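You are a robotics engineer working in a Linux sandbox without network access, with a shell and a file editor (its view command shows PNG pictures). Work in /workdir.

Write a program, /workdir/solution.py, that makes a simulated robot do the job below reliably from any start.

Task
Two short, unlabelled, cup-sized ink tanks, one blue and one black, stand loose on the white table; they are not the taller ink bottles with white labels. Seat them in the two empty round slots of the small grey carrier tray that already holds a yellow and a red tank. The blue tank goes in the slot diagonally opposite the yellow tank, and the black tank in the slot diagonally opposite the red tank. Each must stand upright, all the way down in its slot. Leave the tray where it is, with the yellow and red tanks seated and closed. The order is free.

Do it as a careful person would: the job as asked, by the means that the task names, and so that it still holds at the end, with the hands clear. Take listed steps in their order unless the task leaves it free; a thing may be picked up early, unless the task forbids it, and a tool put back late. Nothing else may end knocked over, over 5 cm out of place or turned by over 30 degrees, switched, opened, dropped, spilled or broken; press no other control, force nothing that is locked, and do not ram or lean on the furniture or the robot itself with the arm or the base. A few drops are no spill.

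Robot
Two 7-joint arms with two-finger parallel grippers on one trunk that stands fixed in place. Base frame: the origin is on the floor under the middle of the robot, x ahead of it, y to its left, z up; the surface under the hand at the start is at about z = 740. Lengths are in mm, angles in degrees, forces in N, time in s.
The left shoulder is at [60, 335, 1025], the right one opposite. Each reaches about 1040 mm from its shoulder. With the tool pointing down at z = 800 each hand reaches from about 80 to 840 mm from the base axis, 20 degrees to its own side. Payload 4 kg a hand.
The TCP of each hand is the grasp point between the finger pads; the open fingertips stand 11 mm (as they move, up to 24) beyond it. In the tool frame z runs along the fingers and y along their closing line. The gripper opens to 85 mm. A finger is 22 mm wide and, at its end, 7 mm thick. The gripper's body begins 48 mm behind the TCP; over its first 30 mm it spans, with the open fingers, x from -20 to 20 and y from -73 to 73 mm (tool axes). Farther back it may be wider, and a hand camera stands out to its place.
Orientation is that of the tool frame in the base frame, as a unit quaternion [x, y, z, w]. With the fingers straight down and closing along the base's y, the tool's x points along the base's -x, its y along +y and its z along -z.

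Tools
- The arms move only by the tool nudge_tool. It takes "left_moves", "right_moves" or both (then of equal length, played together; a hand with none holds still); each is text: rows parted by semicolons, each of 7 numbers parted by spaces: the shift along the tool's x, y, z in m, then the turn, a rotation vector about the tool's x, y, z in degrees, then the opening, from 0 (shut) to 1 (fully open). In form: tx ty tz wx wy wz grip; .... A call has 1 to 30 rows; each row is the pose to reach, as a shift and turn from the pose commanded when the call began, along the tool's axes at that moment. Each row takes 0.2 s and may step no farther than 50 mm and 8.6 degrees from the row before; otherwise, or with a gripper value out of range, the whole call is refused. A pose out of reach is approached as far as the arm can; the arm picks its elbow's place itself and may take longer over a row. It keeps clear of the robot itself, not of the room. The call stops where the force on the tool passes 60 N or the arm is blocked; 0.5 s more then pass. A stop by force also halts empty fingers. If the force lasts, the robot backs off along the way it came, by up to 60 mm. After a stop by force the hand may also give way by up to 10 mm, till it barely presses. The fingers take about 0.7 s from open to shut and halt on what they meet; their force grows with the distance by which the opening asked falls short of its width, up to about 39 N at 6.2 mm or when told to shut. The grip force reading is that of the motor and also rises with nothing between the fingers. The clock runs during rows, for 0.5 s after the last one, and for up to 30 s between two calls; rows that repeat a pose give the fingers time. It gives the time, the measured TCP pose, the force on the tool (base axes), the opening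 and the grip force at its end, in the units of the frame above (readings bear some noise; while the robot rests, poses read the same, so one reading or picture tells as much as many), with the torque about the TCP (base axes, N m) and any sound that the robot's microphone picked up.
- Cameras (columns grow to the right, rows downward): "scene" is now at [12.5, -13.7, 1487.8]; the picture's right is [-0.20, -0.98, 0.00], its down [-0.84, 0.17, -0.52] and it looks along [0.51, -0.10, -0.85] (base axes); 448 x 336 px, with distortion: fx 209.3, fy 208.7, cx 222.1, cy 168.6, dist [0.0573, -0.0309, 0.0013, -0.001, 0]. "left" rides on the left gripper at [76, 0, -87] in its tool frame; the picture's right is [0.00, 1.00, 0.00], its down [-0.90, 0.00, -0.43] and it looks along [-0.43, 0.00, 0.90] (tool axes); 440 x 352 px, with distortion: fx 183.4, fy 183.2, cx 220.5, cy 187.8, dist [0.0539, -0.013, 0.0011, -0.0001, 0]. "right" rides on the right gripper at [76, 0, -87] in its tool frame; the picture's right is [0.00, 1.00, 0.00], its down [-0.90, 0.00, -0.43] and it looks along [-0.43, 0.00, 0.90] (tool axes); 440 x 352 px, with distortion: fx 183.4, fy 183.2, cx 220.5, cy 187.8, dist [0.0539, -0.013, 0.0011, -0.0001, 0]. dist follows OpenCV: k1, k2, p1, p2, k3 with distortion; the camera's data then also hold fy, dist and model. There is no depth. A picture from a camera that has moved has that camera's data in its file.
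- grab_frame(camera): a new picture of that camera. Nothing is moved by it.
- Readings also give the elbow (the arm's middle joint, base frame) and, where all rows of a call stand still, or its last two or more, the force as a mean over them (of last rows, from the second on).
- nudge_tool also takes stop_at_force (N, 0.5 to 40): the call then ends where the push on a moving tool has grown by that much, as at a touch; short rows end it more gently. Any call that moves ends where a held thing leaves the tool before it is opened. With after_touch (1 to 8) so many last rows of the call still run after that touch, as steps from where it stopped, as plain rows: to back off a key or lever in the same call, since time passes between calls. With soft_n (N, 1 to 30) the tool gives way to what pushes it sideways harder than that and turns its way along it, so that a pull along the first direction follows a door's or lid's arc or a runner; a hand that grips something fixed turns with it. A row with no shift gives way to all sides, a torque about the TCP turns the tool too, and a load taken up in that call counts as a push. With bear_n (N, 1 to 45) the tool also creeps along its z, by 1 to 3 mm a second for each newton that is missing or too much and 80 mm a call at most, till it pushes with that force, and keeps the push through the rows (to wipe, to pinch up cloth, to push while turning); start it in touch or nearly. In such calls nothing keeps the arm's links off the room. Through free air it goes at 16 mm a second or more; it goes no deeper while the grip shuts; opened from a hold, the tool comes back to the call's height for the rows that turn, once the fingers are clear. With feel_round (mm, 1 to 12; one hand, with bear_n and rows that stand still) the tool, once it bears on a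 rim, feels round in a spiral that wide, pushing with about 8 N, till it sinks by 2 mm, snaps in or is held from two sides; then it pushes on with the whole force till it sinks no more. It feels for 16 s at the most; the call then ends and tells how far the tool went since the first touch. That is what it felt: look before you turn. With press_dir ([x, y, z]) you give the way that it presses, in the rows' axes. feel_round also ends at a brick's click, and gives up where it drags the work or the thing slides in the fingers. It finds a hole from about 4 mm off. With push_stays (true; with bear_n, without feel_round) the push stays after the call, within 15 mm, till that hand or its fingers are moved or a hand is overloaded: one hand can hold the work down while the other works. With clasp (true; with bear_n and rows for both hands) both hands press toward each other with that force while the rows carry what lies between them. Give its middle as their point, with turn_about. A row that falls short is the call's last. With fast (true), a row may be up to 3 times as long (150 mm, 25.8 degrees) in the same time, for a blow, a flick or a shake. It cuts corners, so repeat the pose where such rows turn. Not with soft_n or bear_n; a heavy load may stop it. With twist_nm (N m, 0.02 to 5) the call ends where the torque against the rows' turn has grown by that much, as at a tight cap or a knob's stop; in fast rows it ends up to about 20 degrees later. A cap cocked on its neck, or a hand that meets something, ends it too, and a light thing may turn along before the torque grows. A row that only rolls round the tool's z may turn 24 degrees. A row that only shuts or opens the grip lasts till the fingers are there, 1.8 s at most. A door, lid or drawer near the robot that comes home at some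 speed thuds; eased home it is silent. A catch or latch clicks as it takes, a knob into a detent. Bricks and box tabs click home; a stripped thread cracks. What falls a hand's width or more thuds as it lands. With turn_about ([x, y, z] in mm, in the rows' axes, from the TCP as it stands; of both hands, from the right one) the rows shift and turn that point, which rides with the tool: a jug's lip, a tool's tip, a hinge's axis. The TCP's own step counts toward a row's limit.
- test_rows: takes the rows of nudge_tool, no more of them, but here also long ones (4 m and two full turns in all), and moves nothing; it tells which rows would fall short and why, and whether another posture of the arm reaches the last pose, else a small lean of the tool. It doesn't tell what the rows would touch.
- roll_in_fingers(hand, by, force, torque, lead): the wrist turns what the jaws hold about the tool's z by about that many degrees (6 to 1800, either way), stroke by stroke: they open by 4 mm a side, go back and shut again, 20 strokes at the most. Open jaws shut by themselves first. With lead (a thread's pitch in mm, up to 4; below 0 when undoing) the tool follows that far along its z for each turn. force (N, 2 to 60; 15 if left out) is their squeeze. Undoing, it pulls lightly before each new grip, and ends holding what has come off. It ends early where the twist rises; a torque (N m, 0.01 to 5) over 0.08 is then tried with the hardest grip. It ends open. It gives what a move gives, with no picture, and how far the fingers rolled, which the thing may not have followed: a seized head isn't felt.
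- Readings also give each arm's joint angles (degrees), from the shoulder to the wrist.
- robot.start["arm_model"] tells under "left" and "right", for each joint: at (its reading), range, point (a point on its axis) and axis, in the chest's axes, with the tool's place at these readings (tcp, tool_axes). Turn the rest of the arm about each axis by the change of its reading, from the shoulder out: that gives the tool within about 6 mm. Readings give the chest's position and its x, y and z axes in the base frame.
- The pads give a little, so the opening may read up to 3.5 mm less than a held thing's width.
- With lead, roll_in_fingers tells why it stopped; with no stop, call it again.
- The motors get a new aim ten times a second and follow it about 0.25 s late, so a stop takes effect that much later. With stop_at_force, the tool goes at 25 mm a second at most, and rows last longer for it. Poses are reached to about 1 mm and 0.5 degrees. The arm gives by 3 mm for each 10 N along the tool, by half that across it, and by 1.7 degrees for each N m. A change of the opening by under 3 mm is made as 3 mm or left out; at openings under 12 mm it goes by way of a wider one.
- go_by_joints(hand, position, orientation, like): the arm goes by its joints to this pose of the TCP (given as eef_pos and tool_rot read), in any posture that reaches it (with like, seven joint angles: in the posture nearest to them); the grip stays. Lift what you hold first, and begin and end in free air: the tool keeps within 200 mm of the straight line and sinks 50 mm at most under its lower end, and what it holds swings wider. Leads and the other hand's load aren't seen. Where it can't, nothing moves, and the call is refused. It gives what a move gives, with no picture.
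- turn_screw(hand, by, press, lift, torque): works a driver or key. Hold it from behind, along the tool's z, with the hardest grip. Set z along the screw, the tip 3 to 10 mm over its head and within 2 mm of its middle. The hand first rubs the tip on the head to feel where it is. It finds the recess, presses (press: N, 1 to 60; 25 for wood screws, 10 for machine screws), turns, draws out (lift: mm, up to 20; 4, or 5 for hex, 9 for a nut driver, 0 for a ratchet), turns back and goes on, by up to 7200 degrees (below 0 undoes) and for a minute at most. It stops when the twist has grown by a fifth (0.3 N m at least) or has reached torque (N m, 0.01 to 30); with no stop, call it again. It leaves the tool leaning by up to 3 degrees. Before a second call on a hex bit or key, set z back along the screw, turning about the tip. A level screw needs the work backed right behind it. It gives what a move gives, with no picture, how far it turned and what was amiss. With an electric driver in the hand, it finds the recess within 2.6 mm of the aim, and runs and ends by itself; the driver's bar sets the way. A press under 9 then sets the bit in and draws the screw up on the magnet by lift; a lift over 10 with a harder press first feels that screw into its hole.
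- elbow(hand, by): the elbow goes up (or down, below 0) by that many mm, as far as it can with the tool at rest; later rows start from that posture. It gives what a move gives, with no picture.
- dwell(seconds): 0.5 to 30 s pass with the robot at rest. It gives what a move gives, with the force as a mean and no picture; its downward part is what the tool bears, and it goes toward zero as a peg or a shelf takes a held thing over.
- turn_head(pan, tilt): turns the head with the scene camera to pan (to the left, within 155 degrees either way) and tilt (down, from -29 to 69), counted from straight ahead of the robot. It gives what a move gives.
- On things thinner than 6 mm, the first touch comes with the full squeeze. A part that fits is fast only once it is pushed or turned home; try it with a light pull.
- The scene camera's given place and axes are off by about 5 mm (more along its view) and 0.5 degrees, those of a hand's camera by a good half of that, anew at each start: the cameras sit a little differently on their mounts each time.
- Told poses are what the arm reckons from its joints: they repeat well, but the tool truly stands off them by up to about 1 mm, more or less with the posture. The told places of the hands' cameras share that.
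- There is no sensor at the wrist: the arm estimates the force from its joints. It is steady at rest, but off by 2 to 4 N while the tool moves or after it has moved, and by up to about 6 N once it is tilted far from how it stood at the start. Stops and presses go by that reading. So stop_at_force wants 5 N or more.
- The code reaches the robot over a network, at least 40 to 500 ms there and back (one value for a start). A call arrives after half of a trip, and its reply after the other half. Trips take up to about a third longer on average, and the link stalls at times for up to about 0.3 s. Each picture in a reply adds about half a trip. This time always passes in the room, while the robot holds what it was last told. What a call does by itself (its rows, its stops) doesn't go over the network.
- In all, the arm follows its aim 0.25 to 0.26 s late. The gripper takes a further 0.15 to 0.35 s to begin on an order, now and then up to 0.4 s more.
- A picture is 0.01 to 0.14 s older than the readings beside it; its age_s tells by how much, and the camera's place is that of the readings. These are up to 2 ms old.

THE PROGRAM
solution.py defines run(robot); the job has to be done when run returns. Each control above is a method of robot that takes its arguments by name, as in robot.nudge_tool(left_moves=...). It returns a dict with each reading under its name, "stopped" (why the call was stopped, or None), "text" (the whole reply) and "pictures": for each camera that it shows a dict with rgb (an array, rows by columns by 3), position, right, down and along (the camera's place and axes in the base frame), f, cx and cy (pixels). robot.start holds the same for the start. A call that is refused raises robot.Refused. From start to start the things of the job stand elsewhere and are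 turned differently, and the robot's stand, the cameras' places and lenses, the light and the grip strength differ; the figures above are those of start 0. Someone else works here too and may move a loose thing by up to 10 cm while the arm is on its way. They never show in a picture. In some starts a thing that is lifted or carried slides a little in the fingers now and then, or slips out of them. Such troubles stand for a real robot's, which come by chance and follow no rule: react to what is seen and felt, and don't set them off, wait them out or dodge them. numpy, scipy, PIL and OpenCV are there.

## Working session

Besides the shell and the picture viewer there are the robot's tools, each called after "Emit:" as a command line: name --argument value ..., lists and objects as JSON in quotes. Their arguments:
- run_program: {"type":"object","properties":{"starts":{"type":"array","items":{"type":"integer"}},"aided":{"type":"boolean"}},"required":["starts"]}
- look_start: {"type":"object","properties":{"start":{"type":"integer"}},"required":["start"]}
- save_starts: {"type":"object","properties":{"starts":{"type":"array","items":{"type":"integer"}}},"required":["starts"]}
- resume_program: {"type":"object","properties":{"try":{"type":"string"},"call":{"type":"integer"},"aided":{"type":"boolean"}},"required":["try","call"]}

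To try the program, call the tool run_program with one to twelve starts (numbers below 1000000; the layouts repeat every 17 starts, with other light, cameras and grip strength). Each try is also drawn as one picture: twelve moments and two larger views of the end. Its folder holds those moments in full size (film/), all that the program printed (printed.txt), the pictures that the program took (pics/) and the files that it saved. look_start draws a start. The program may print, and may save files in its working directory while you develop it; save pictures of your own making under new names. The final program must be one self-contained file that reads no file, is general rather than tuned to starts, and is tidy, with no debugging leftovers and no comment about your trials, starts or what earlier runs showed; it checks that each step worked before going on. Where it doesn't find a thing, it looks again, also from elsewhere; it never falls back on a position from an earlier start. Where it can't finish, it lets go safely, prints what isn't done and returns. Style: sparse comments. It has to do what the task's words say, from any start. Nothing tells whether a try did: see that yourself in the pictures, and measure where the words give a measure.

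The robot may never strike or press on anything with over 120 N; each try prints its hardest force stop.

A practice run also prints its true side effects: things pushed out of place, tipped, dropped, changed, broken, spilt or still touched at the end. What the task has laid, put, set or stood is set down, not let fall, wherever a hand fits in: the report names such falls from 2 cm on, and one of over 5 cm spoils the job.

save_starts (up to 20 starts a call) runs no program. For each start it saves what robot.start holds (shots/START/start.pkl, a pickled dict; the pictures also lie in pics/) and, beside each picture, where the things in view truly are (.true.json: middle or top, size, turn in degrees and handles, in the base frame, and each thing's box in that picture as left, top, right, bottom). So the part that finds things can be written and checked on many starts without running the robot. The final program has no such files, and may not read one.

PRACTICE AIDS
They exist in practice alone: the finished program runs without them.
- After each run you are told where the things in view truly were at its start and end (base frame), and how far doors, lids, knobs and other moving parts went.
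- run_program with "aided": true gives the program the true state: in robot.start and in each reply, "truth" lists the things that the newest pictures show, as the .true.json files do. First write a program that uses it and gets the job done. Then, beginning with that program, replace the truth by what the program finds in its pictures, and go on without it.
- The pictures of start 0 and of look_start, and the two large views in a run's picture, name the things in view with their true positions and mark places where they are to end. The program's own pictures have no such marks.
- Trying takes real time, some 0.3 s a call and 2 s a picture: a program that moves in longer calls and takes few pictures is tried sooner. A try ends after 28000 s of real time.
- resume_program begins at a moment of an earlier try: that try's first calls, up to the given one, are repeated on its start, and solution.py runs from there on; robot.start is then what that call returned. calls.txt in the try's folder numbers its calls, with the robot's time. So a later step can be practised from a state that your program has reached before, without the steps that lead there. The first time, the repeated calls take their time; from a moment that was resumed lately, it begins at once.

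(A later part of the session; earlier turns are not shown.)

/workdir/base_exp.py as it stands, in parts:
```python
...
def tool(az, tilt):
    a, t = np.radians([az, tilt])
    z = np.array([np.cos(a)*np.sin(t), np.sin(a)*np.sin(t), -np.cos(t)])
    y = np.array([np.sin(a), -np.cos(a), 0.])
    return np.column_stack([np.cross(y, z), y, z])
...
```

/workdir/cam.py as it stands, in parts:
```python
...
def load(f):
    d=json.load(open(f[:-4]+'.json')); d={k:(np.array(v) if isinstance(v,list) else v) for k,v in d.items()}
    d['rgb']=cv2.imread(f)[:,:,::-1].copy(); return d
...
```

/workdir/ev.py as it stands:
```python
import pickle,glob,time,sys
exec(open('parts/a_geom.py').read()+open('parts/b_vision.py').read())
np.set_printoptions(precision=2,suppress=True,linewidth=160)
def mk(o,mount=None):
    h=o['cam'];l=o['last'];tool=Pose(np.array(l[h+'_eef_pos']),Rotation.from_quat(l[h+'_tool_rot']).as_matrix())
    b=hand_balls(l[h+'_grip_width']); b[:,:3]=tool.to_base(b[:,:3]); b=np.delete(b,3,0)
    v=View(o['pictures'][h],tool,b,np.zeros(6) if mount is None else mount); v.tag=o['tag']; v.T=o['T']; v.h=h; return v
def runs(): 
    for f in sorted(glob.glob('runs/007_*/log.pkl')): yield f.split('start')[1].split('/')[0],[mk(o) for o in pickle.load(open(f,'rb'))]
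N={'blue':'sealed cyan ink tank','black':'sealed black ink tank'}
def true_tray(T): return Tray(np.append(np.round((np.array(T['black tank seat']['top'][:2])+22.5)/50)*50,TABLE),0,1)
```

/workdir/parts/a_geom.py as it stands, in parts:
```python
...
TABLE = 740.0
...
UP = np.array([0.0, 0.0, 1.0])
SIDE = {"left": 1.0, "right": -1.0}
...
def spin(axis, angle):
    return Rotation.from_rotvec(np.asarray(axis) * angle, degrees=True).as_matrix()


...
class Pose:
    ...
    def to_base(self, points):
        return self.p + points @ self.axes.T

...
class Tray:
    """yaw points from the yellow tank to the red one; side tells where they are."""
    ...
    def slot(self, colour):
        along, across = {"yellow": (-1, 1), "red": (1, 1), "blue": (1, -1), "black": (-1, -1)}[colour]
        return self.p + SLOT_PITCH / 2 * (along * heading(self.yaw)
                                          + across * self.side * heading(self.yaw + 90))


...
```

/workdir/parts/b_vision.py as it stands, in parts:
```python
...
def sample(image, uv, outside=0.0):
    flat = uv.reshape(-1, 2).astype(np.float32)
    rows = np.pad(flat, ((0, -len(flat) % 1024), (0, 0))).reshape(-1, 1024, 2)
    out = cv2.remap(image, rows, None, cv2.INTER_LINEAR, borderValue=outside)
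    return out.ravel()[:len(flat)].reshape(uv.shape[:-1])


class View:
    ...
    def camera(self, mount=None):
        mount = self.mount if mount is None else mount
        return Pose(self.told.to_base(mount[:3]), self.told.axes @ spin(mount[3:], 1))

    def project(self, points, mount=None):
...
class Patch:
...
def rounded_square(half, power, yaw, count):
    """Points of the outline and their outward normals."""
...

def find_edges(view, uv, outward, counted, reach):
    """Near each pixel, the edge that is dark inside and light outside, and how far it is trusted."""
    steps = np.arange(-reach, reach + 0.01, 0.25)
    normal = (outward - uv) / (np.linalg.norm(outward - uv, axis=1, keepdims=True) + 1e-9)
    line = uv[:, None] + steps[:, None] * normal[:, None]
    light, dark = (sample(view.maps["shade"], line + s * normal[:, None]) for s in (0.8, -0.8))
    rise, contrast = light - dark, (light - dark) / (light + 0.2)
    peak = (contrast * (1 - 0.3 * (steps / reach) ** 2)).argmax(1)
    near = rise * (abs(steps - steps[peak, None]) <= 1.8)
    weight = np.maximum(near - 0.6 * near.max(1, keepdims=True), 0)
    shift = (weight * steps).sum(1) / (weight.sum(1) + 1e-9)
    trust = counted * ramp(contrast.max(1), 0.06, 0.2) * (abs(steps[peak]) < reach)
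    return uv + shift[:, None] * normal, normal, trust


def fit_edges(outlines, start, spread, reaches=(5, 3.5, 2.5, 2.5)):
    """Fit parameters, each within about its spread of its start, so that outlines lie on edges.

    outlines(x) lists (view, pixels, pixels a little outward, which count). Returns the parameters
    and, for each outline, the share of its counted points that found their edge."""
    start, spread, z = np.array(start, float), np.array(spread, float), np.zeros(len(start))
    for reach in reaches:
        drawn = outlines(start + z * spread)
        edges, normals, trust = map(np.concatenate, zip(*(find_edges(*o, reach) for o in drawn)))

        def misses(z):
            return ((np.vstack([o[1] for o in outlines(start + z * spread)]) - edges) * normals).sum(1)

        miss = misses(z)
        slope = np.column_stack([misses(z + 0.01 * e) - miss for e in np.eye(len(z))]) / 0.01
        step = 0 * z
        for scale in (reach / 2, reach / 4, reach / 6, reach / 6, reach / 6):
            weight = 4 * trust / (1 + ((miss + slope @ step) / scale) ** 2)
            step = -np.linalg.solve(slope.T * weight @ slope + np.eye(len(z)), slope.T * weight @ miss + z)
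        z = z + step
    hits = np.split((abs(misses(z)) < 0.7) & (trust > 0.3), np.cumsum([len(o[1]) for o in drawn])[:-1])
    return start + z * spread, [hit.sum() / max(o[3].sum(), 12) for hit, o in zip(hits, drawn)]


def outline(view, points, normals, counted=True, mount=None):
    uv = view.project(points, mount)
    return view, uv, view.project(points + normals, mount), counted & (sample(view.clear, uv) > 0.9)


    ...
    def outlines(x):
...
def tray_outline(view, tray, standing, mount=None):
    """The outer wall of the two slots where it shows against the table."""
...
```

```bash
cd /workdir && cat > e0.py <<'E'
exec(open('ev.py').read())
rows=[]
for s,V in runs():
    if s not in ('21','25'): continue
    v=V[8]; k=6; row=[]
    for sg,u0 in ((-1,90),(1,250)):
        im=cv2.resize(v.pic['rgb'][205:285,u0:u0+105,::-1],None,fx=k,fy=k,interpolation=cv2.INTER_CUBIC)
        im=(255*(im/255.)**.6).astype(np.uint8)
        cam=Pose(v.tool.to_base(np.array([76.35,0,-86.7])),v.told.axes); v.told=cam
        for x,y,z in product((-11,11),(42.6,49.6),(11,-26)):
            a=(v.project(v.tool.to_base(np.array([x,sg*y,z])))-[u0,205]+.5)*k-.5
            cv2.circle(im,tuple(a.round().astype(int)),3,(0,255,0) if x>0 else (0,0,255),-1)
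        row.append(im)
    rows.append(np.hstack(row))
cv2.imwrite('m1.png',np.vstack(rows))
E
python3 e0.py
```

```text
(no output)
```

View /workdir/m1.png

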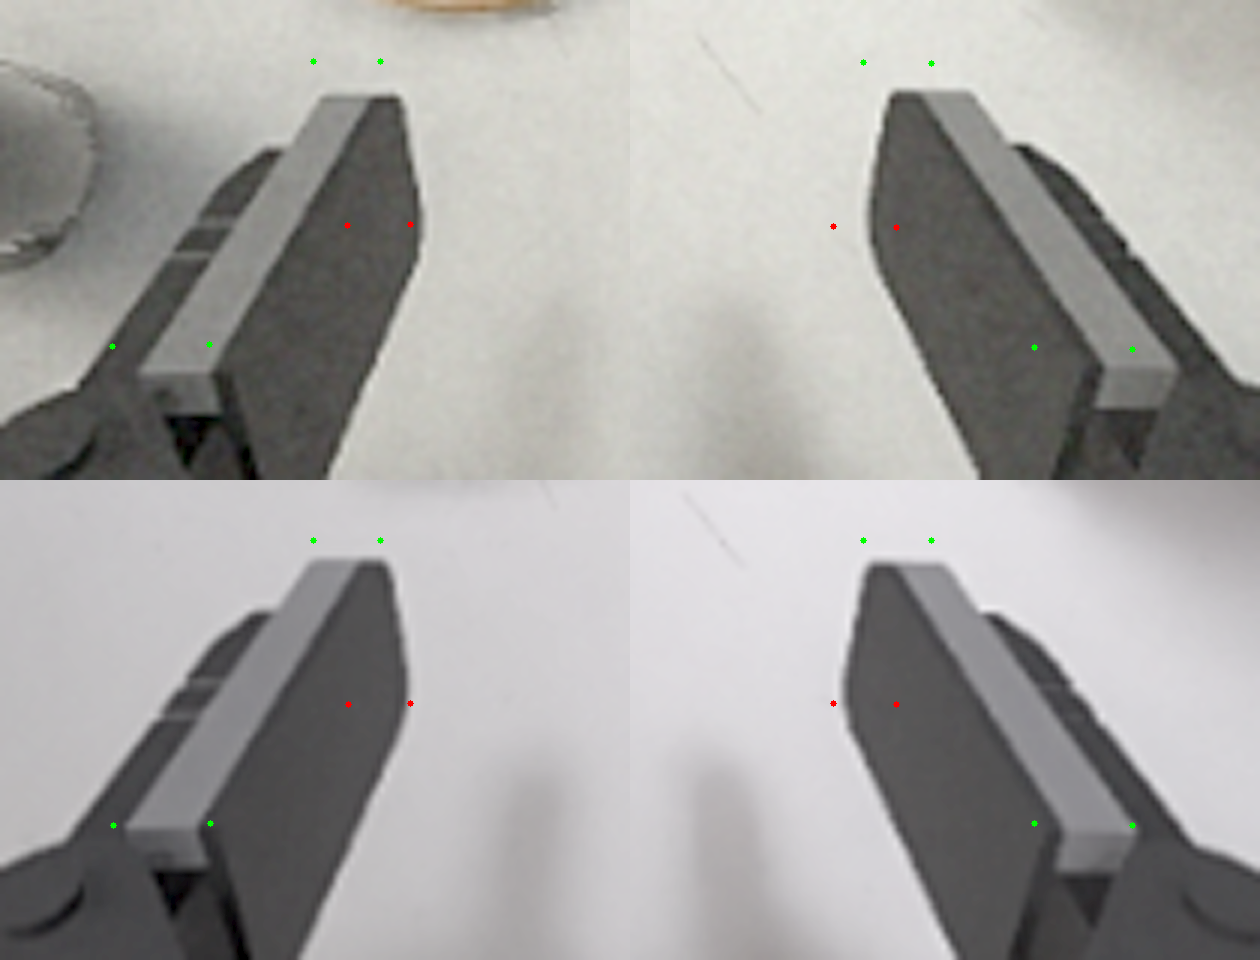

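```bash
cd /workdir && cat >> parts/b_vision.py <<'E'
def finger_outline(view, mount=None):
    """The corner, the end and the lower edge of the fully open pads."""
    points, normals = [], []
    for s in (-1, 1):
        points += [(PAD[0], s * y, PAD[1]) for y in np.linspace(44, 48, 5)]
        points += [(x, s * PAD[4], PAD[2]) for x in np.linspace(-5, 5, 6)]
        points += [(PAD[3], s * PAD[4], z) for z in np.linspace(-16, 3, 10)]
        normals += [(0, 0, 1)] * 11 + [(-1, 0, 0)] * 10
    points = view.tool.to_base(np.array(points))
    outward = points + np.array(normals) @ view.tool.axes.T
    return view, view.project(points, mount), view.project(outward, mount), np.ones(len(points), bool)


E
python3 - <<'E'
s=open('/workdir/ev.py').read()
s=s.replace('''def runs(): 
    for f in sorted(glob.glob('runs/007_*/log.pkl')): yield f.split('start')[1].split('/')[0],[mk(o) for o in pickle.load(open(f,'rb'))]''','''def fix(V):
    for h in SIDE:
        d=np.mean([v.told.p-v.tool.to_base(np.array([76.35,0,-86.7])) for v in V if v.h==h],0)
        for v in V:
            if v.h==h: v.told=v.told-d
    return V
def runs(): 
    for f in sorted(glob.glob('runs/007_*/log.pkl')): yield f.split('start')[1].split('/')[0],fix([mk(o) for o in pickle.load(open(f,'rb'))])''')
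open('/workdir/ev.py','w').write(s)
E
cat > e4.py <<'E'
exec(open('ev.py').read())
X=[]
for s,V in runs():
    for v in V: v.maps['shade']=v.maps['shade']**2
    T=V[6].T; t0=true_tray(T); t=time.time()
    vs=[v for v in V if v.tag=='tray']+[V[i] for i in (0,3,5)]
    st=[t0.slot('yellow')+UP*3,t0.slot('red')+UP*3]+[np.array(T[n]['centre'])-UP*42 for n in N.values()]
    SLOT_HALF,SLOT_POWER,SLOT_PITCH,SLOT_RIM=22,2.78,45,5.7
    def ol(x,vs=vs):
        global PAD
        PAD=[9.5,x[10],x[11],x[12],42.6]
        return [tray_outline(v,Tray(x[:3],x[3],1),st,x[4:10]) for v in vs]+[finger_outline(v,x[4:10]) for v in vs[:3]]
    for sp in ((5,5,.01,1,2,2,4,.3,.3,.3,.01,.01,.01),(.7,.7,.5,1,2,2,4,.3,.3,.3,2,2,2)):
        x,q=fit_edges(ol,np.r_[t0.p,0,np.zeros(6),9.5,11,-11],sp,(8,6,4,3,2.5,2.5))
        o=ol(x); rms=[]
        for oo in o:
            e,n,w=find_edges(*oo,2.5); rms.append(np.sqrt((((oo[1]-e)*n).sum(1)**2*w).sum()/w.sum()))
        print(s,x[:3]-t0.p,x[3:10],x[10:],np.array(rms))
    X.append(x)
print(np.mean(X,0)[3:],np.std(X,0)[3:])
E
python3 e4.py
```

```text
18 [-1.39 -0.68 -0.  ] [ 0.23  2.69  1.69 -1.05 -0.    0.18 -0.34] [  9.5  11.  -11. ] [0.2  0.15 0.45 0.14 0.21 0.1  0.63 0.49 0.56]
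18 [-1.01 -0.35  0.11] [ 0.24  2.81  0.7  -1.35 -0.09  0.13 -0.34] [ 10.85  10.56 -19.69] [0.22 0.18 0.41 0.13 0.22 0.1  0.7  0.25 0.58]
19 [ 1.96  1.57 -0.  ] [ 0.17 -0.87 -1.78  2.31 -0.04  0.08  0.07] [  9.5  11.  -11. ] [0.32 0.22 0.56 0.18 0.21 0.13 1.28 0.92 0.45]
19 [ 1.83  1.7  -0.1 ] [ 0.39 -0.13 -1.67  3.91  0.04 -0.03 -0.04] [ 10.6   12.25 -10.69] [0.21 0.21 0.4  0.19 0.19 0.29 1.19 0.95 1.21]
21 [-2.54 -1.99  0.  ] [ 0.12 -1.06  0.76  4.42  0.55 -0.24  0.81] [  9.5  11.  -11. ] [0.42 0.47 0.41 0.23 0.2  0.43 1.96 1.75 1.38]
21 [-2.51 -1.58  0.09] [ 0.12 -2.07  1.07  4.08  0.63 -0.12  0.71] [  9.5   13.21 -12.16] [0.41 0.51 0.39 0.25 0.2  0.5  1.32 1.07 1.  ]
23 [0.03 0.46 0.  ] [ 0.42  0.2   1.59 -1.61 -0.13 -0.06  0.1 ] [  9.5  11.  -11. ] [0.19 0.17 0.16 0.15 0.1  0.15 1.07 0.77 0.85]
23 [-0.31  0.21  0.12] [ 0.5   0.11  2.87 -0.85  0.06  0.    0.  ] [  8.84  11.99 -12.02] [0.13 0.14 0.16 0.19 0.1  0.12 1.23 0.88 0.91]
25 [ 0.17 -0.32 -0.  ] [-0.06 -0.57  0.78  0.99  0.18  0.1   0.01] [  9.5  11.  -11. ] [0.14 0.11 0.21 0.14 0.15 0.14 1.1  1.39 1.26]
25 [-0.16  0.22 -0.25] [ 0.   -1.88  0.76  0.64  0.14  0.23 -0.11] [  9.29  13.1  -13.29] [0.26 0.1  0.3  0.18 0.1  0.15 0.54 0.96 0.29]
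26 [0.03 0.63 0.  ] [ 0.19  2.92  0.18 -1.29 -0.28  0.09  0.1 ] [  9.5  11.  -11. ] [0.18 0.12 0.19 0.18 0.11 0.1  0.45 0.75 0.81]
26 [-0.48  0.88  0.03] [ 0.11  1.74  0.47 -1.5  -0.29  0.2   0.12] [ 8.96  9.08 -9.09] [0.15 0.1  0.2  0.12 0.11 0.1  0.33 0.66 0.7 ]
28 [-0.13 -0.91  0.  ] [ 0.25  0.16  0.66  2.47 -0.14  0.07 -0.09] [  9.5  11.  -11. ] [0.13 0.2  0.26 0.11 0.14 0.11 0.87 1.15 1.23]
28 [-0.07 -0.5   0.27] [ 0.28 -0.1   0.15  2.34 -0.17  0.06 -0.1 ] [ 10.19  10.85 -10.16] [0.12 0.17 0.26 0.09 0.12 0.11 0.54 0.8  0.77]
31 [1.07 0.53 0.  ] [ 0.02  1.38  0.91 -0.19 -0.27 -0.16  0.63] [  9.5  11.  -11. ] [0.2  0.16 0.5  0.2  0.16 0.13 0.51 0.87 1.  ]
31 [ 0.61  0.34 -0.07] [ 0.02  1.11  1.72  0.21 -0.21 -0.13  0.67] [  8.75  11.3  -12.14] [0.21 0.15 0.5  0.21 0.19 0.14 0.92 1.12 1.08]
[  0.21   0.2    0.76   0.93   0.01   0.04   0.11   9.62  11.54 -12.4 ] [0.17 1.57 1.22 2.11 0.27 0.13 0.35 0.77 1.3  3.02]
```

```bash
cd /workdir && python3 - <<'E'
s=open('parts/b_vision.py').read()
s=s.replace('''def find_edges(view, uv, outward, counted, reach):''','''def find_edges(view, uv, ahead, counted, reach):''')
s=s.replace('''    normal = (outward - uv) / (np.linalg.norm(outward - uv, axis=1, keepdims=True) + 1e-9)
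''','''    normal = (ahead - uv)[:, ::-1] * (-1, 1)
    normal /= np.linalg.norm(normal, axis=1, keepdims=True) + 1e-9
''')
s=s.replace('''outlines(x) lists (view, pixels, pixels a little outward, which count).''','''outlines(x) lists (view, pixels, pixels a little farther anticlockwise, which count).''')
s=s.replace('''    return view, uv, view.project(points + normals, mount), counted & (sample(view.clear, uv) > 0.9)''','''    return view, uv, view.project(points + np.cross(UP, normals), mount), counted & (sample(view.clear, uv) > 0.9)''')
a=s.index('def finger_outline')
s=s[:a]+'''def finger_outline(view, mount=None):
    """The corner, the end and the lower edge of the fully open pads."""
    points, ahead = [], []
    for s in (-1, 1):
        points += [(PAD[0], s * y, PAD[1]) for y in np.linspace(44, 48, 5)]
        points += [(x, s * PAD[4], PAD[2]) for x in np.linspace(-5, 5, 6)]
        points += [(PAD[3], s * PAD[4], z) for z in np.linspace(-16, 3, 10)]
        ahead += [(0, -1, 0)] * 5 + [(-s, 0, 0)] * 6 + [(0, 0, -s)] * 10
    points = np.array(points)
    uv, ahead = (view.project(view.tool.to_base(p), mount) for p in (points, points + ahead))
    return view, uv, ahead, np.ones(len(points), bool)


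'''
open('parts/b_vision.py','w').write(s)
E
python3 e4.py
```

```text
18 [-1.36 -0.63 -0.  ] [ 0.24  2.76  1.77 -0.67  0.03  0.17 -0.36] [  9.5  11.  -11. ] [0.2  0.17 0.43 0.12 0.23 0.1  0.28 0.19 0.4 ]
18 [-1.09 -0.51  0.05] [ 0.21  2.81  1.08 -1.33 -0.06  0.15 -0.35] [ 10.28  10.52 -10.21] [0.18 0.16 0.42 0.12 0.22 0.11 0.29 0.18 0.41]
19 [1.98 1.35 0.  ] [ 0.22 -0.48 -1.66  2.29 -0.02  0.06  0.05] [  9.5  11.  -11. ] [0.34 0.24 0.54 0.14 0.18 0.14 0.35 0.13 0.37]
19 [ 1.82  1.68 -0.05] [ 0.34 -0.31 -1.86  3.42 -0.01 -0.02  0.04] [ 10.31  12.17 -11.37] [0.23 0.21 0.42 0.16 0.23 0.22 0.34 0.11 0.36]
21 [-2.03 -2.64  0.  ] [-0.07 -1.9   0.08  1.24  0.4   0.03  0.81] [  9.5  11.  -11. ] [0.3  0.25 0.19 0.29 0.34 0.72 0.55 0.41 0.44]
21 [-2.3  -1.81  0.22] [ 0.04 -1.6   0.92  3.81  0.62 -0.16  0.72] [  9.52  13.26 -12.59] [0.38 0.47 0.37 0.27 0.22 0.49 0.51 0.32 0.37]
23 [-0.01  0.15  0.  ] [ 0.42  0.05  1.41 -2.75 -0.21 -0.01  0.13] [  9.5  11.  -11. ] [0.17 0.19 0.19 0.15 0.15 0.17 0.5  0.19 0.14]
23 [-0.36  0.12  0.22] [ 0.39  0.02  2.51 -1.56 -0.03 -0.    0.09] [  8.51  11.79 -12.37] [0.1  0.14 0.16 0.14 0.1  0.12 0.5  0.16 0.12]
25 [ 0.2  -0.15  0.  ] [-0.03 -1.11  0.3  -0.33  0.08  0.17 -0.08] [  9.5  11.  -11. ] [0.18 0.1  0.28 0.16 0.12 0.15 0.17 0.31 0.16]
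25 [ 0.07 -0.07 -0.01] [-0.   -1.12  0.77  0.59  0.17  0.16 -0.1 ] [  9.32  11.74 -11.82] [0.17 0.09 0.25 0.14 0.1  0.13 0.17 0.28 0.15]
26 [0.03 0.4  0.  ] [ 0.15  3.02  0.1  -1.78 -0.33  0.09  0.14] [  9.5  11.  -11. ] [0.17 0.14 0.19 0.18 0.11 0.12 0.37 0.32 0.48]
26 [-0.11  0.41  0.17] [ 0.16  3.    0.58 -1.11 -0.24  0.1   0.12] [  9.08  11.66 -11.57] [0.16 0.14 0.18 0.17 0.11 0.1  0.43 0.28 0.51]
28 [-0.3  -0.61  0.  ] [ 0.24 -0.27  0.56  2.56 -0.16  0.08 -0.06] [  9.5  11.  -11. ] [0.11 0.17 0.27 0.08 0.11 0.11 0.13 0.3  0.55]
28 [-0.14 -0.45  0.16] [ 0.27 -0.23  0.16  2.39 -0.18  0.06 -0.07] [ 10.08  11.01 -10.58] [0.11 0.16 0.26 0.07 0.11 0.12 0.13 0.31 0.53]
31 [1.02 0.37 0.  ] [ 0.1   1.55  1.41  0.16 -0.19 -0.15  0.58] [  9.5  11.  -11. ] [0.17 0.16 0.49 0.17 0.14 0.16 0.37 0.26 0.29]
31 [ 0.76  0.41 -0.01] [ 0.16  1.53  2.04  1.15 -0.08 -0.15  0.55] [  9.12  11.78 -11.93] [0.15 0.14 0.46 0.16 0.14 0.21 0.35 0.23 0.3 ]
[  0.2    0.51   0.77   0.92   0.02   0.02   0.13   9.53  11.74 -11.55] [0.13 1.62 1.23 2.01 0.25 0.12 0.33 0.6  0.75 0.77]
```

```bash
cd /workdir && python3 - <<'E'
s=open('/workdir/ev.py').read()
s=s.replace('''v.told=v.told-d
''','''
                v.told=v.told-d; A=v.told.axes@CAM.axes.T; v.tool=Pose(v.told.p-A@CAM.p,A)
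''').replace('def fix(V):','''CAM=Pose(np.array([76.35,0,-86.7]),spin((0,1,0),-25.47)@spin(UP,90))
def fix(V):''')
open('/workdir/ev.py','w').write(s)
E
cat > e4.py <<'E'
exec(open('ev.py').read())
X=[]
for s,V in runs():
    for v in V: v.maps['shade']=v.maps['shade']**2
    T=V[6].T; t0=true_tray(T); t=time.time()
    vs=[v for v in V if v.tag=='tray']+[V[i] for i in (0,3,5)]
    st=[t0.slot('yellow')+UP*3,t0.slot('red')+UP*3]+[np.array(T[n]['centre'])-UP*42 for n in N.values()]
    SLOT_HALF,SLOT_POWER,SLOT_PITCH,SLOT_RIM=22,2.78,45,5.7
    D=np.array(vs[0].pic['dist'])
    def ol(x,vs=vs):
        global PAD
        PAD=[9.5,11.5,11.5,-11.3,42.6]
        for v in vs: v.pic=dict(v.pic,f=183.4*x[10],fy=183.2*x[10],cx=220.5+x[11],cy=187.8+x[12],dist=D+[x[13],0,0,0,0])
        return [tray_outline(v,Tray(x[:3],x[3],1),st,x[4:10]) for v in vs]+[finger_outline(v,x[4:10]) for v in vs[:3]]
    for sp in ((5,5,1,1,2,2,4,.3,.3,.3,1e-5,1e-3,1e-3,1e-5),(5,5,1,1,2,2,4,.3,.3,.3,.02,3,3,.01)):
        x,q=fit_edges(ol,np.r_[t0.p,0,np.zeros(6),1,0,0,0],sp,(8,6,4,3,2.5,2.5))
        o=ol(x); rms=[]
        for oo in o:
            e,n,w=find_edges(*oo,2.5); rms.append(np.sqrt((((oo[1]-e)*n).sum(1)**2*w).sum()/w.sum()))
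        print(s,x[:3]-t0.p,x[3:10],'%.3f'%x[10],x[11:13],'%.3f'%x[13],np.array(rms))
    X.append(x)
print(np.mean(X,0)[3:],np.std(X,0)[3:])
E
python3 e4.py
```

```text
18 [-0.94 -0.14 -1.  ] [ 0.34  2.9   1.06  0.5  -0.04  0.1  -0.36] 1.000 [-0. -0.] 0.000 [0.26 0.22 0.37 0.12 0.25 0.09 0.49 0.47 0.46]
18 [-1.03 -0.77  0.79] [ 0.28  2.54  0.88  1.52  0.17 -0.07 -0.39] 0.987 [-1.09 -0.74] 0.021 [0.14 0.15 0.38 0.15 0.18 0.15 0.41 0.39 0.38]
19 [2.17 2.2  0.11] [ 0.35 -0.41 -2.68  3.36 -0.06 -0.06  0.04] 1.000 [-0. -0.] -0.000 [0.18 0.21 0.43 0.17 0.26 0.21 0.47 0.47 0.47]
19 [1.79 1.62 0.61] [ 0.31 -0.63 -3.06  3.48  0.27 -0.11  0.05] 0.999 [-0.59 -1.57] 0.000 [0.21 0.18 0.34 0.1  0.21 0.12 0.52 0.51 0.51]
21 [-2.41 -1.85  1.73] [-0.01 -1.47 -0.39  2.13  0.45 -0.2   0.84] 1.000 [-0.  0.] -0.000 [0.42 0.46 0.36 0.23 0.21 0.47 0.59 0.61 0.61]
21 [-2.29 -1.73  1.6 ] [ 0.02 -1.49 -0.27  2.14  0.31 -0.28  0.81] 1.001 [-0.26  0.61] -0.003 [0.44 0.49 0.37 0.22 0.2  0.46 0.57 0.6  0.6 ]
23 [-0.04  0.86  0.78] [ 0.47 -0.    1.38 -1.55 -0.08 -0.08  0.07] 1.000 [ 0. -0.] -0.000 [0.22 0.17 0.17 0.13 0.13 0.13 0.5  0.46 0.47]
23 [-0.41  0.41  1.62] [ 0.28  0.15  0.63 -0.64  0.15  0.07  0.21] 0.992 [ 0.6  -1.49] 0.008 [0.08 0.12 0.15 0.17 0.1  0.11 0.39 0.35 0.35]
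25 [0.41 0.22 0.13] [-0.01 -0.75 -0.16  0.68  0.1   0.07 -0.05] 1.000 [-0. -0.] -0.000 [0.24 0.12 0.22 0.14 0.13 0.12 0.43 0.42 0.43]
25 [ 0.25 -0.34  1.75] [ 0.02 -1.13 -0.41  1.63  0.22 -0.17 -0.12] 0.991 [-1.39 -0.47] 0.008 [0.13 0.11 0.19 0.12 0.11 0.14 0.37 0.36 0.37]
26 [0.08 0.95 0.19] [ 0.18  2.82 -0.01 -0.76 -0.26  0.06  0.11] 1.000 [ 0. -0.] 0.000 [0.21 0.12 0.19 0.15 0.13 0.11 0.66 0.53 0.54]
26 [-0.1   0.74  1.12] [ 0.06  3.05 -0.64 -0.01  0.08  0.09  0.22] 0.993 [ 0.26 -1.52] 0.013 [0.15 0.1  0.19 0.13 0.1  0.11 0.51 0.43 0.43]
28 [-0.03 -0.23 -0.19] [ 0.32 -0.2   0.12  3.3  -0.15  0.04 -0.08] 1.000 [ 0. -0.] 0.000 [0.16 0.17 0.24 0.08 0.11 0.13 0.5  0.5  0.5 ]
28 [-0.13 -0.47  0.93] [ 0.24 -0.17 -0.34  3.81  0.24  0.06 -0.03] 0.993 [ 0.04 -1.53] 0.016 [0.11 0.15 0.24 0.06 0.09 0.13 0.4  0.39 0.4 ]
31 [1.11 0.77 0.36] [ 0.19  1.65  1.16  0.95 -0.13 -0.21  0.57] 1.000 [-0. -0.] -0.000 [0.19 0.16 0.43 0.17 0.17 0.18 0.47 0.46 0.45]
31 [0.89 0.14 1.47] [ 0.2   1.16  0.71  1.62  0.09 -0.44  0.48] 0.995 [-1.48 -1.08] 0.004 [0.11 0.14 0.39 0.12 0.13 0.14 0.42 0.4  0.4 ]
[ 0.18  0.44 -0.31  1.69  0.19 -0.11  0.15  0.99 -0.49 -0.97  0.01] [0.11 1.56 1.17 1.43 0.08 0.18 0.35 0.   0.73 0.71 0.01]
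```

```bash
cd /workdir && cat > e5.py <<'E'
exec(open('ev.py').read())
X=[];M={}
for s,V in runs():
    for v in V: v.maps['shade']=v.maps['shade']**float(sys.argv[1])
    T=V[6].T; t0=true_tray(T); t=time.time()
    vs=[v for v in V if v.tag=='tray']
    st=[t0.slot('yellow')+UP*3,t0.slot('red')+UP*3]+[np.array(T[n]['centre'])-UP*42 for n in N.values()]
    SLOT_HALF,SLOT_POWER,SLOT_PITCH,SLOT_RIM=22,2.78,45,5.7
    PAD=[9.5,11,11,-11,42.6]
    def ol(x,vs=vs):
        return [tray_outline(v,Tray(x[:3],x[3],1),st,x[4:10]) for v in vs]+[finger_outline(v,x[4:10]) for v in vs[:3]]
    x,q=fit_edges(ol,np.r_[t0.p,0,np.zeros(6)],(5,5,.7,1,1.5,1.5,2,.3,.3,.3),(8,6,4,3,2.5,2.5))
    print(s,x[:3]-t0.p,x[3:10]); M[s]=x[4:]
    for v in V:
        if v.h=='right': v.mount=x[4:]
    for c in N:
        vs=[v for v in V if v.tag==N[c] and v.h=='right']
        if not vs: continue
        tr=vs[0].T[N[c]]; p=np.array(tr['centre']); p[2]=740
        def ol(x,vs):
            pts,n=rounded_square(x[4],x[5],x[2],64); pts=pts+[x[0],x[1],TABLE+x[3]]
            return [outline(v,pts,n) for v in vs]
        y,q=fit_edges(lambda x:ol(x,vs),(*p[:2],tr['yaw'],53,19,2.7),(4,4,10,5,2,.5))
        print('    ',c,y[:2]-p[:2],'%.1f'%(y[2]-tr['yaw']),y[3:],np.array(q),end=' held ')
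        X.append(y[3:])
        for v in [v for v in V if v.tag=='held'+N[c]][:1]:
            tr=v.T[N[c]]; p=np.array(tr['centre'])
            y,q=fit_edges(lambda x:ol(x,[v]),(*p[:2],tr['yaw'],55,18.3,2.7),(4,4,10,.01,2,.5))
            print((y[:2]-p[:2])@spin(UP,v.tool.az)[:2,:2],'%.1f'%(y[2]-tr['yaw']),y[3:],np.array(q),end='')
        print()
print(np.median(X,0),np.std(X,0)); pickle.dump(M,open('mounts.pkl','wb'))
E
python3 e5.py 1.5
```

```text
18 [-0.73 -0.37 -0.95] [ 0.66  1.95  1.12  0.15 -0.04  0.45 -0.54]
     blue [0.26 0.9 ] -5.2 [50.5  19.86  2.48] [0.67 0.66 0.59] held [-0.11  0.53] -7.0 [55.   18.93  2.44] [0.66]
     black [1.39 0.1 ] -3.4 [50.05 20.83  2.06] [0.67 0.75 0.45] held [-0.16  0.04] -0.4 [55.   18.99  2.32] [0.65]
19 [1.74 2.06 1.08] [ 0.23 -0.3  -2.57  2.96 -0.04 -0.05  0.16]
     blue [2.28 1.18] -1.3 [53.14 19.97  2.37] [0.64 0.3  0.77] held [2.36 0.2 ] 1.0 [55.   19.33  2.44] [0.83]
     black [4.15 1.58] 1.1 [41.62 21.61  2.43] [0.53 0.62 0.59] held [1.32 0.2 ] -1.1 [55.   19.55  2.58] [0.61]
21 [-2.02 -2.61 -0.65] [ 0.32 -3.13 -1.18  1.73  0.06  0.34  0.3 ]
     blue [ 0.26 -1.8 ] -2.0 [49.03 20.62  2.51] [0.66 0.91] held 
     black [ 0.66 -2.48] 1.5 [50.25 20.53  2.36] [0.62 0.81] held 
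23 [-0.33  0.56 -0.08] [ 0.42  0.08  0.72 -1.65 -0.37 -0.07  0.17]
     black [1.36 0.39] 1.8 [54.23 20.53  2.27] [0.64 0.77] held 
25 [ 0.3  -0.27  0.2 ] [ 0.07 -1.39 -0.48  0.46 -0.05  0.32 -0.16]
     blue [1.58 1.07] 4.0 [48.09 20.44  2.57] [0.48 0.55 0.73] held [0.6  0.23] 3.9 [55.   19.13  2.56] [0.9]
     black [ 1.39 -0.87] 1.1 [50.89 19.92  2.49] [0.62 0.64 0.8 ] held [ 0.68 -0.12] 3.1 [55.   19.08  2.45] [0.83]
26 [-0.11  1.01 -0.11] [ 0.5   2.5  -0.44 -0.93 -0.4   0.14 -0.06]
     blue [1.04 1.84] 10.1 [49.25 20.14  2.71] [0.66 0.52 0.5 ] held [0.51 0.63] 7.2 [55.   19.    2.52] [0.68]
     black [1.18 1.04] -1.3 [52.83 20.38  2.31] [0.59 0.7 ] held 
28 [-0.06 -0.25 -0.33] [ 0.47 -0.36 -0.07  3.08 -0.23  0.11 -0.11]
     blue [2.44 0.2 ] -0.8 [50.62 20.43  2.44] [0.52 0.91 0.45] held [ 0.37 -0.38] 1.2 [55.   18.78  2.56] [0.9]
     black [ 1.22 -0.34] -1.7 [50.97 19.66  2.49] [0.69 0.78 0.67] held [ 0.49 -0.74] -1.1 [55.   18.68  2.53] [0.84]
31 [0.86 0.56 0.61] [ 0.54  0.66  0.91  0.82 -0.23  0.11  0.29]
     blue [2.4 1.6] 0.1 [52.09 20.67  2.29] [0.58 0.78 0.33] held [1.63 0.28] 2.1 [55.   19.11  2.49] [0.79]
     black [2.05 0.01] 1.4 [51.74 19.57  2.63] [0.67 0.72 0.72] held [ 1.34 -0.43] 1.0 [55.   18.94  2.53] [0.8]
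[50.62 20.43  2.44] [2.82 0.5  0.15]
```

```bash
cd /workdir
cat > e0.py <<'E'
import json,glob,numpy as np
for s in range(17):
    T={}
    for f in glob.glob('shots/%d/**/*.true.json'%s,recursive=True):
        j=json.load(open(f)); j=j if isinstance(j,list) else j.get('things',j)
        for t in j: T[t['name']]=t
    c=np.array(T['ink tank holder']['centre'][:2])
    print(s,c,[(n[7:12],(np.array(T[n]['centre'][:2])-c).tolist()) for n in ('sealed cyan ink tank','sealed black ink tank') if n in T])
    if s==0:
        for n,t in T.items(): print('   ',n,(np.array(t.get('centre',t.get('top')))-[*c,0]).tolist(),t.get('size'),t.get('foot_top_z'))
E
python3 e0.py
```

```text
0 [750. -50.] [('cyan ', [-172.0, 93.0]), ('black', [-186.0, -117.0])]
    sealed cyan ink tank [-172.0, 93.0, 782.0] [41.0, 41.0, 83.0] [740.0, 823.0]
    cyan tank seat [22.0, -22.0, 743.0] [43.0, 43.0] None
    sealed black ink tank [-186.0, -117.0, 782.0] [41.0, 41.0, 83.0] [740.0, 823.0]
    black tank seat [-23.0, -22.0, 743.0] [43.0, 43.0] None
    funnel [25.0, -265.0, 769.0] [58.0, 50.0, 58.0] [740.0, 798.0]
    yellow ink tank [-23.0, 22.0, 782.0] [41.0, 41.0, 78.0] [743.0, 822.0]
    magenta tank stopper [23.0, 22.0, 825.0] [18.0, 18.0, 17.0] [816.0, 833.0]
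    ink tube [26.0, 148.0, 821.0] None None
    magenta ink tank [23.0, 22.0, 782.0] [41.0, 41.0, 78.0] [743.0, 822.0]
    ink tank holder [0.0, 0.0, 746.0] [89.0, 90.0, 12.0] [740.0, 752.0]Traceback (most recent call last):
  File "/workdir/e0.py", line 7, in <module>
    c=np.array(T['ink tank holder']['centre'][:2])
               ~^^^^^^^^^^^^^^^^^^^
KeyError: 'ink tank holder'
```

```bash
cd /workdir && cat lay.py; python3 lay.py | cut -c1-200
```

```text
import json,pickle,numpy as np,cv2
for s in range(17):
    T={}
    for c in ['scene','left','right']:
        for t in json.load(open(f'shots/{s}/pics/000_{c}.true.json'))['things']: T[t['name']]=t
    st=pickle.load(open(f'shots/{s}/start.pkl','rb'))
    print(s,st['left_eef_pos'],st['right_eef_pos'],st['head pan, tilt'],st['chest position'])
    for n,t in T.items(): print('    ',n,t.get('centre',t.get('top')),t.get('size'),t.get('yaw'),t.get('corners',''))
ims=[]
for s in range(17):
    st=pickle.load(open(f'shots/{s}/start.pkl','rb'))
    ims.append(st['pictures']['scene']['rgb'][:,:,::-1])
ims.append(np.zeros_like(ims[0]))
cv2.imwrite('m1.png',np.vstack([np.hstack(ims[i*3:i*3+3]) for i in range(3)]))
cv2.imwrite('m2.png',np.vstack([np.hstack(ims[9+i*3:9+i*3+3]) for i in range(3)]))
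0 [428.6, 166.4, 1088.9] [488.2, -238.8, 1053.2] [-11.3, 58.8] [-0.1, -0.1, 1024.8]
     sealed cyan ink tank [578.0, 43.0, 782.0] [41.0, 41.0, 83.0] 93.0 
     cyan tank seat [772.0, -72.0, 743.0] [43.0, 43.0] -90.0 
     sealed black ink tank [564.0, -167.0, 782.0] [41.0, 41.0, 83.0] 131.0 
     black tank seat [727.0, -72.0, 743.0] [43.0, 43.0] -90.0 
     funnel [775.0, -315.0, 769.0] [58.0, 50.0, 58.0] -70.0 
     yellow ink tank [727.0, -28.0, 782.0] [41.0, 41.0, 78.0] -90.0 
     magenta tank stopper [773.0, -28.0, 825.0] [18.0, 18.0, 17.0] -90.0 
     ink tube [776.0, 98.0, 821.0] None None [[978.0, 225.0, 881.0], [978.0, 238.0, 881.0], [637.0, 80.0, 753.0], [700.0, -43.0, 744.0]]
     magenta ink tank [773.0, -28.0, 782.0] [41.0, 41.0, 78.0] -90.0 
     ink tank holder [750.0, -50.0, 746.0] [89.0, 90.0, 12.0] -90.0 
1 [501.1, 209.9, 1057.2] [483.8, -246.8, 1020.2] [18.0, 45.7] [-0.1, 0.2, 1024.8]
     sealed cyan ink tank [543.0, 117.0, 782.0] [41.0, 41.0, 83.0] -86.0 
     cyan tank seat [822.0, -72.0, 743.0] [43.0, 43.0] -90.0 
     sealed black ink tank [665.0, -137.0, 782.0] [41.0, 41.0, 83.0] 23.0 
     black tank seat [777.0, -72.0, 743.0] [43.0, 43.0] -90.0 
     ink tube [826.0, 98.0, 821.0] None None [[1028.0, 225.0, 881.0], [1028.0, 238.0, 881.0], [687.0, 80.0, 753.0], [750.0, -43.0, 744.0]]
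     funnel [825.0, -315.0, 769.0] [58.0, 50.0, 58.0] -70.0 
     yellow ink tank [777.0, -28.0, 782.0] [41.0, 41.0, 78.0] -90.0 
2 [428.8, 166.1, 1071.8] [462.2, -285.4, 1078.5] [-4.9, 53.5] [0.2, -0.0, 1024.8]
     sealed cyan ink tank [677.0, -65.0, 782.0] [41.0, 41.0, 83.0] 76.0 
     cyan tank seat [823.0, -22.0, 743.0] [43.0, 43.0] -90.0 
     sealed black ink tank [519.0, -179.0, 782.0] [41.0, 41.0, 83.0] -82.0 
     black tank seat [778.0, -22.0, 743.0] [43.0, 43.0] -90.0 
3 [450.6, 90.9, 1036.4] [479.6, -255.9, 1064.4] [-0.6, 49.2] [-0.0, 0.0, 1024.8]
     sealed cyan ink tank [599.0, -82.0, 782.0] [41.0, 41.0, 83.0] -86.0 
     cyan tank seat [773.0, -22.0, 743.0] [43.0, 43.0] -90.0 
     sealed black ink tank [690.0, -334.0, 782.0] [41.0, 41.0, 83.0] -67.0 
     black tank seat [728.0, -22.0, 743.0] [43.0, 43.0] -90.0 
     yellow tank stopper [727.0, 22.0, 825.0] [18.0, 18.0, 17.0] -90.0 
     air filter [761.0, 12.0, 830.0] [11.0, 11.0, 16.0] -90.0 
     yellow ink tank [727.0, 22.0, 782.0] [41.0, 41.0, 78.0] -90.0 
     magenta tank stopper [773.0, 22.0, 825.0] [18.0, 18.0, 17.0] -90.0 
     ink tube [776.0, 148.0, 821.0] None None [[978.0, 275.0, 881.0], [978.0, 288.0, 881.0], [637.0, 130.0, 753.0], [700.0, 7.0, 744.0]]
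     magenta ink tank [773.0, 22.0, 782.0] [41.0, 41.0, 78.0] -90.0 
     funnel [775.0, -265.0, 769.0] [58.0, 50.0, 58.0] -70.0 
     ink tank holder [750.0, 0.0, 746.0] [89.0, 90.0, 12.0] -90.0 
4 [484.4, 247.1, 1012.5] [505.9, -197.9, 1038.6] [-20.5, 43.7] [-0.0, -0.1, 1024.8]
     sealed cyan ink tank [531.0, -9.0, 782.0] [41.0, 41.0, 83.0] -131.0 
     cyan tank seat [773.0, -22.0, 743.0] [43.0, 43.0] -90.0 
     sealed black ink tank [573.0, 61.0, 782.0] [41.0, 41.0, 83.0] 135.0 
     black tank seat [728.0, -22.0, 743.0] [43.0, 43.0] -90.0 
     ink tube [776.0, 148.0, 821.0] None None [[978.0, 275.0, 881.0], [978.0, 288.0, 881.0], [637.0, 130.0, 753.0], [700.0, 7.0, 744.0]]
     funnel [775.0, -265.0, 769.0] [58.0, 50.0, 58.0] -70.0 
     yellow ink tank [727.0, 22.0, 782.0] [41.0, 41.0, 78.0] -90.0 
     ink tank holder [750.0, 0.0, 746.0] [89.0, 90.0, 12.0] -90.0 
     magenta ink tank [773.0, 22.0, 782.0] [41.0, 41.0, 78.0] -90.0 
5 [411.1, 205.6, 1093.4] [514.2, -175.8, 1041.4] [17.9, 54.2] [-0.1, -0.2, 1024.8]
     sealed cyan ink tank [794.0, 245.0, 782.0] [41.0, 41.0, 83.0] 66.0 
     cyan tank seat [872.0, -72.0, 743.0] [43.0, 43.0] -90.0 
     sealed black ink tank [748.0, -106.0, 782.0] [41.0, 41.0, 83.0] -35.0 
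     black tank seat [827.0, -72.0, 743.0] [43.0, 43.0] -90.0 
     yellow tank stopper [827.0, -28.0, 825.0] [18.0, 18.0, 17.0] -90.0 
     air filter [861.0, -38.0, 830.0] [11.0, 11.0, 16.0] -90.0 
     yellow ink tank [827.0, -28.0, 782.0] [41.0, 41.0, 78.0] -90.0 
     magenta tank stopper [873.0, -28.0, 825.0] [18.0, 18.0, 17.0] -90.0 
6 [522.7, 358.8, 1050.8] [438.7, -137.9, 1045.3] [0.6, 49.8] [-0.2, -0.1, 1024.8]
     sealed cyan ink tank [682.0, 395.0, 782.0] [41.0, 41.0, 83.0] 177.0 
     cyan tank seat [873.0, 28.0, 743.0] [43.0, 43.0] -90.0 
     sealed black ink tank [757.0, -26.0, 782.0] [41.0, 41.0, 83.0] -139.0 
     black tank seat [828.0, 28.0, 743.0] [43.0, 43.0] -90.0 
7 [424.6, 175.9, 1106.4] [418.3, -191.6, 1102.3] [-4.2, 54.8] [-0.1, 0.0, 1024.8]
     sealed cyan ink tank [667.0, 258.0, 782.0] [41.0, 41.0, 83.0] -1.0 
     cyan tank seat [823.0, 28.0, 743.0] [43.0, 43.0] -90.0 
     sealed black ink tank [538.0, -141.0, 782.0] [41.0, 41.0, 83.0] 31.0 
     black tank seat [778.0, 28.0, 743.0] [43.0, 43.0] -90.0 
8 [451.9, 87.5, 1062.8] [453.2, -300.3, 1101.5] [-12.1, 59.1] [-0.2, -0.1, 1024.7]
     sealed cyan ink tank [474.0, 114.0, 782.0] [41.0, 41.0, 83.0] -33.0 
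     cyan tank seat [772.0, -72.0, 743.0] [43.0, 43.0] -90.0 
     sealed black ink tank [649.0, -351.0, 782.0] [41.0, 41.0, 83.0] 146.0 
     black tank seat [727.0, -72.0, 743.0] [43.0, 43.0] -90.0 
     yellow tank stopper [727.0, -28.0, 825.0] [18.0, 18.0, 17.0] -90.0 
     air filter [761.0, -38.0, 830.0] [11.0, 11.0, 16.0] -90.0 
     ink tube [776.0, 98.0, 821.0] None None [[978.0, 225.0, 881.0], [978.0, 238.0, 881.0], [637.0, 80.0, 753.0], [700.0, -43.0, 744.0]]
     yellow ink tank [727.0, -28.0, 782.0] [41.0, 41.0, 78.0] -90.0 
     magenta tank stopper [773.0, -28.0, 825.0] [18.0, 18.0, 17.0] -90.0 
     magenta ink tank [773.0, -28.0, 782.0] [41.0, 41.0, 78.0] -90.0 
9 [424.2, 178.7, 1064.5] [441.3, -130.5, 1092.8] [-7.9, 46.6] [-0.0, -0.1, 1024.9]
     sealed cyan ink tank [591.0, 126.0, 782.0] [41.0, 41.0, 83.0] 129.0 
     cyan tank seat [872.0, -22.0, 743.0] [43.0, 43.0] -90.0 
     sealed black ink tank [756.0, 51.0, 782.0] [41.0, 41.0, 83.0] 23.0 
     black tank seat [827.0, -22.0, 743.0] [43.0, 43.0] -90.0 
10 [319.1, 562.8, 1073.7] [433.4, -154.3, 1090.1] [7.2, 35.5] [-0.0, 0.0, 1025.0]
     sealed cyan ink tank [734.0, 219.0, 782.0] [41.0, 41.0, 83.0] 68.0 
     cyan tank seat [873.0, -22.0, 743.0] [43.0, 43.0] -90.0 
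     sealed black ink tank [775.0, -270.0, 782.0] [41.0, 41.0, 83.0] 81.0 
     black tank seat [828.0, -22.0, 743.0] [43.0, 43.0] -90.0 
11 [532.6, 106.2, 1016.1] [493.6, -305.4, 1042.4] [-8.7, 49.7] [0.1, 0.1, 1024.7]
     sealed cyan ink tank [623.0, 115.0, 782.0] [41.0, 41.0, 83.0] 17.0 
     cyan tank seat [873.0, -72.0, 743.0] [43.0, 43.0] -90.0 
     sealed black ink tank [630.0, -277.0, 782.0] [41.0, 41.0, 83.0] -90.0 
     black tank seat [828.0, -72.0, 743.0] [43.0, 43.0] -90.0 
     yellow tank stopper [827.0, -28.0, 825.0] [18.0, 18.0, 17.0] -90.0 
     air filter [861.0, -38.0, 830.0] [11.0, 11.0, 16.0] -90.0 
     ink tube [876.0, 98.0, 821.0] None None [[1078.0, 226.0, 881.0], [1078.0, 238.0, 881.0], [737.0, 80.0, 753.0], [800.0, -42.0, 744.0]]
     yellow ink tank [827.0, -28.0, 782.0] [41.0, 41.0, 78.0] -90.0 
     magenta tank stopper [873.0, -28.0, 825.0] [18.0, 18.0, 17.0] -90.0 
     magenta ink tank [873.0, -28.0, 782.0] [41.0, 41.0, 78.0] -90.0 
     ink tank holder [850.0, -50.0, 746.0] [89.0, 90.0, 12.0] -90.0 
12 [428.9, 167.0, 1058.7] [470.9, -271.8, 1035.2] [-21.5, 50.5] [-0.1, 0.1, 1024.6]
     sealed cyan ink tank [654.0, 20.0, 782.0] [41.0, 41.0, 83.0] 167.0 
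     cyan tank seat [873.0, -22.0, 743.0] [43.0, 43.0] -90.0 
     sealed black ink tank [575.0, -55.0, 782.0] [41.0, 41.0, 83.0] 168.0 
     black tank seat [828.0, -22.0, 743.0] [43.0, 43.0] -90.0 
13 [509.5, 188.1, 1014.0] [475.8, -262.5, 1031.9] [-5.2, 54.3] [-0.1, 0.1, 1024.6]
     sealed cyan ink tank [749.0, 89.0, 782.0] [41.0, 41.0, 83.0] 122.0 
     cyan tank seat [822.0, -22.0, 743.0] [43.0, 43.0] -90.0 
     sealed black ink tank [682.0, -154.0, 782.0] [41.0, 41.0, 83.0] 134.0 
     black tank seat [777.0, -22.0, 743.0] [43.0, 43.0] -90.0 
     yellow tank stopper [777.0, 22.0, 825.0] [18.0, 18.0, 17.0] -90.0 
     yellow ink tank [777.0, 22.0, 782.0] [41.0, 41.0, 78.0] -90.0 
     air filter [811.0, 12.0, 830.0] [11.0, 11.0, 16.0] -90.0 
     magenta tank stopper [823.0, 22.0, 825.0] [18.0, 18.0, 17.0] -90.0 
     ink tube [866.0, 136.0, 799.0] None None [[1023.0, 213.0, 883.0], [1028.0, 288.0, 881.0], [707.0, 90.0, 750.0], [732.0, 11.0, 743.0]]
     magenta ink tank [823.0, 22.0, 782.0] [41.0, 41.0, 78.0] -90.0 
     ink tank holder [800.0, 0.0, 746.0] [89.0, 90.0, 12.0] -90.0 
     funnel [825.0, -265.0, 769.0] [58.0, 50.0, 58.0] -70.0 
14 [500.0, 212.0, 1004.6] [427.0, -170.8, 1087.4] [-9.1, 41.7] [0.1, -0.1, 1024.8]
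     sealed cyan ink tank [616.0, 147.0, 782.0] [41.0, 41.0, 83.0] 138.0 
     cyan tank seat [873.0, -22.0, 743.0] [43.0, 43.0] -90.0 
     sealed black ink tank [652.0, -284.0, 782.0] [41.0, 41.0, 83.0] -140.0 
     black tank seat [828.0, -22.0, 743.0] [43.0, 43.0] -90.0 
     yellow tank stopper [827.0, 22.0, 825.0] [18.0, 18.0, 17.0] -90.0 
     ink tube [876.0, 148.0, 821.0] None None [[1078.0, 275.0, 881.0], [1078.0, 288.0, 881.0], [737.0, 130.0, 753.0], [800.0, 7.0, 744.0]]
     yellow ink tank [827.0, 22.0, 782.0] [41.0, 41.0, 78.0] -90.0 
15 [481.9, 250.7, 1058.4] [434.1, -151.8, 1083.9] [12.9, 48.8] [0.1, -0.1, 1024.8]
     sealed cyan ink tank [729.0, 287.0, 782.0] [41.0, 41.0, 83.0] 4.0 
     cyan tank seat [823.0, -22.0, 743.0] [43.0, 43.0] -90.0 
     sealed black ink tank [594.0, -38.0, 782.0] [41.0, 41.0, 83.0] -31.0 
     black tank seat [778.0, -22.0, 743.0] [43.0, 43.0] -90.0 
     ink tube [826.0, 148.0, 821.0] None None [[1028.0, 275.0, 881.0], [1028.0, 288.0, 881.0], [687.0, 130.0, 753.0], [750.0, 7.0, 744.0]]
     yellow tank stopper [777.0, 22.0, 825.0] [18.0, 18.0, 17.0] -90.0 
16 [480.5, 254.4, 1009.2] [427.8, -168.9, 1059.7] [-9.6, 56.2] [0.0, 0.0, 1024.8]
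     sealed cyan ink tank [583.0, 59.0, 782.0] [41.0, 41.0, 83.0] -13.0 
     cyan tank seat [773.0, -22.0, 743.0] [43.0, 43.0] -90.0 
     sealed black ink tank [647.0, -9.0, 782.0] [41.0, 41.0, 83.0] -168.0 
     black tank seat [728.0, -22.0, 743.0] [43.0, 43.0] -90.0 
     ink tube [776.0, 148.0, 821.0] None None [[978.0, 275.0, 881.0], [978.0, 288.0, 881.0], [637.0, 130.0, 753.0], [700.0, 7.0, 744.0]]
     air filter [761.0, 12.0, 830.0] [11.0, 11.0, 16.0] -90.0 
     yellow ink tank [727.0, 22.0, 782.0] [41.0, 41.0, 78.0] -90.0 
     magenta tank stopper [773.0, 22.0, 825.0] [18.0, 18.0, 17.0] -90.0 
     magenta ink tank [773.0, 22.0, 782.0] [41.0, 41.0, 78.0] -90.0 
```

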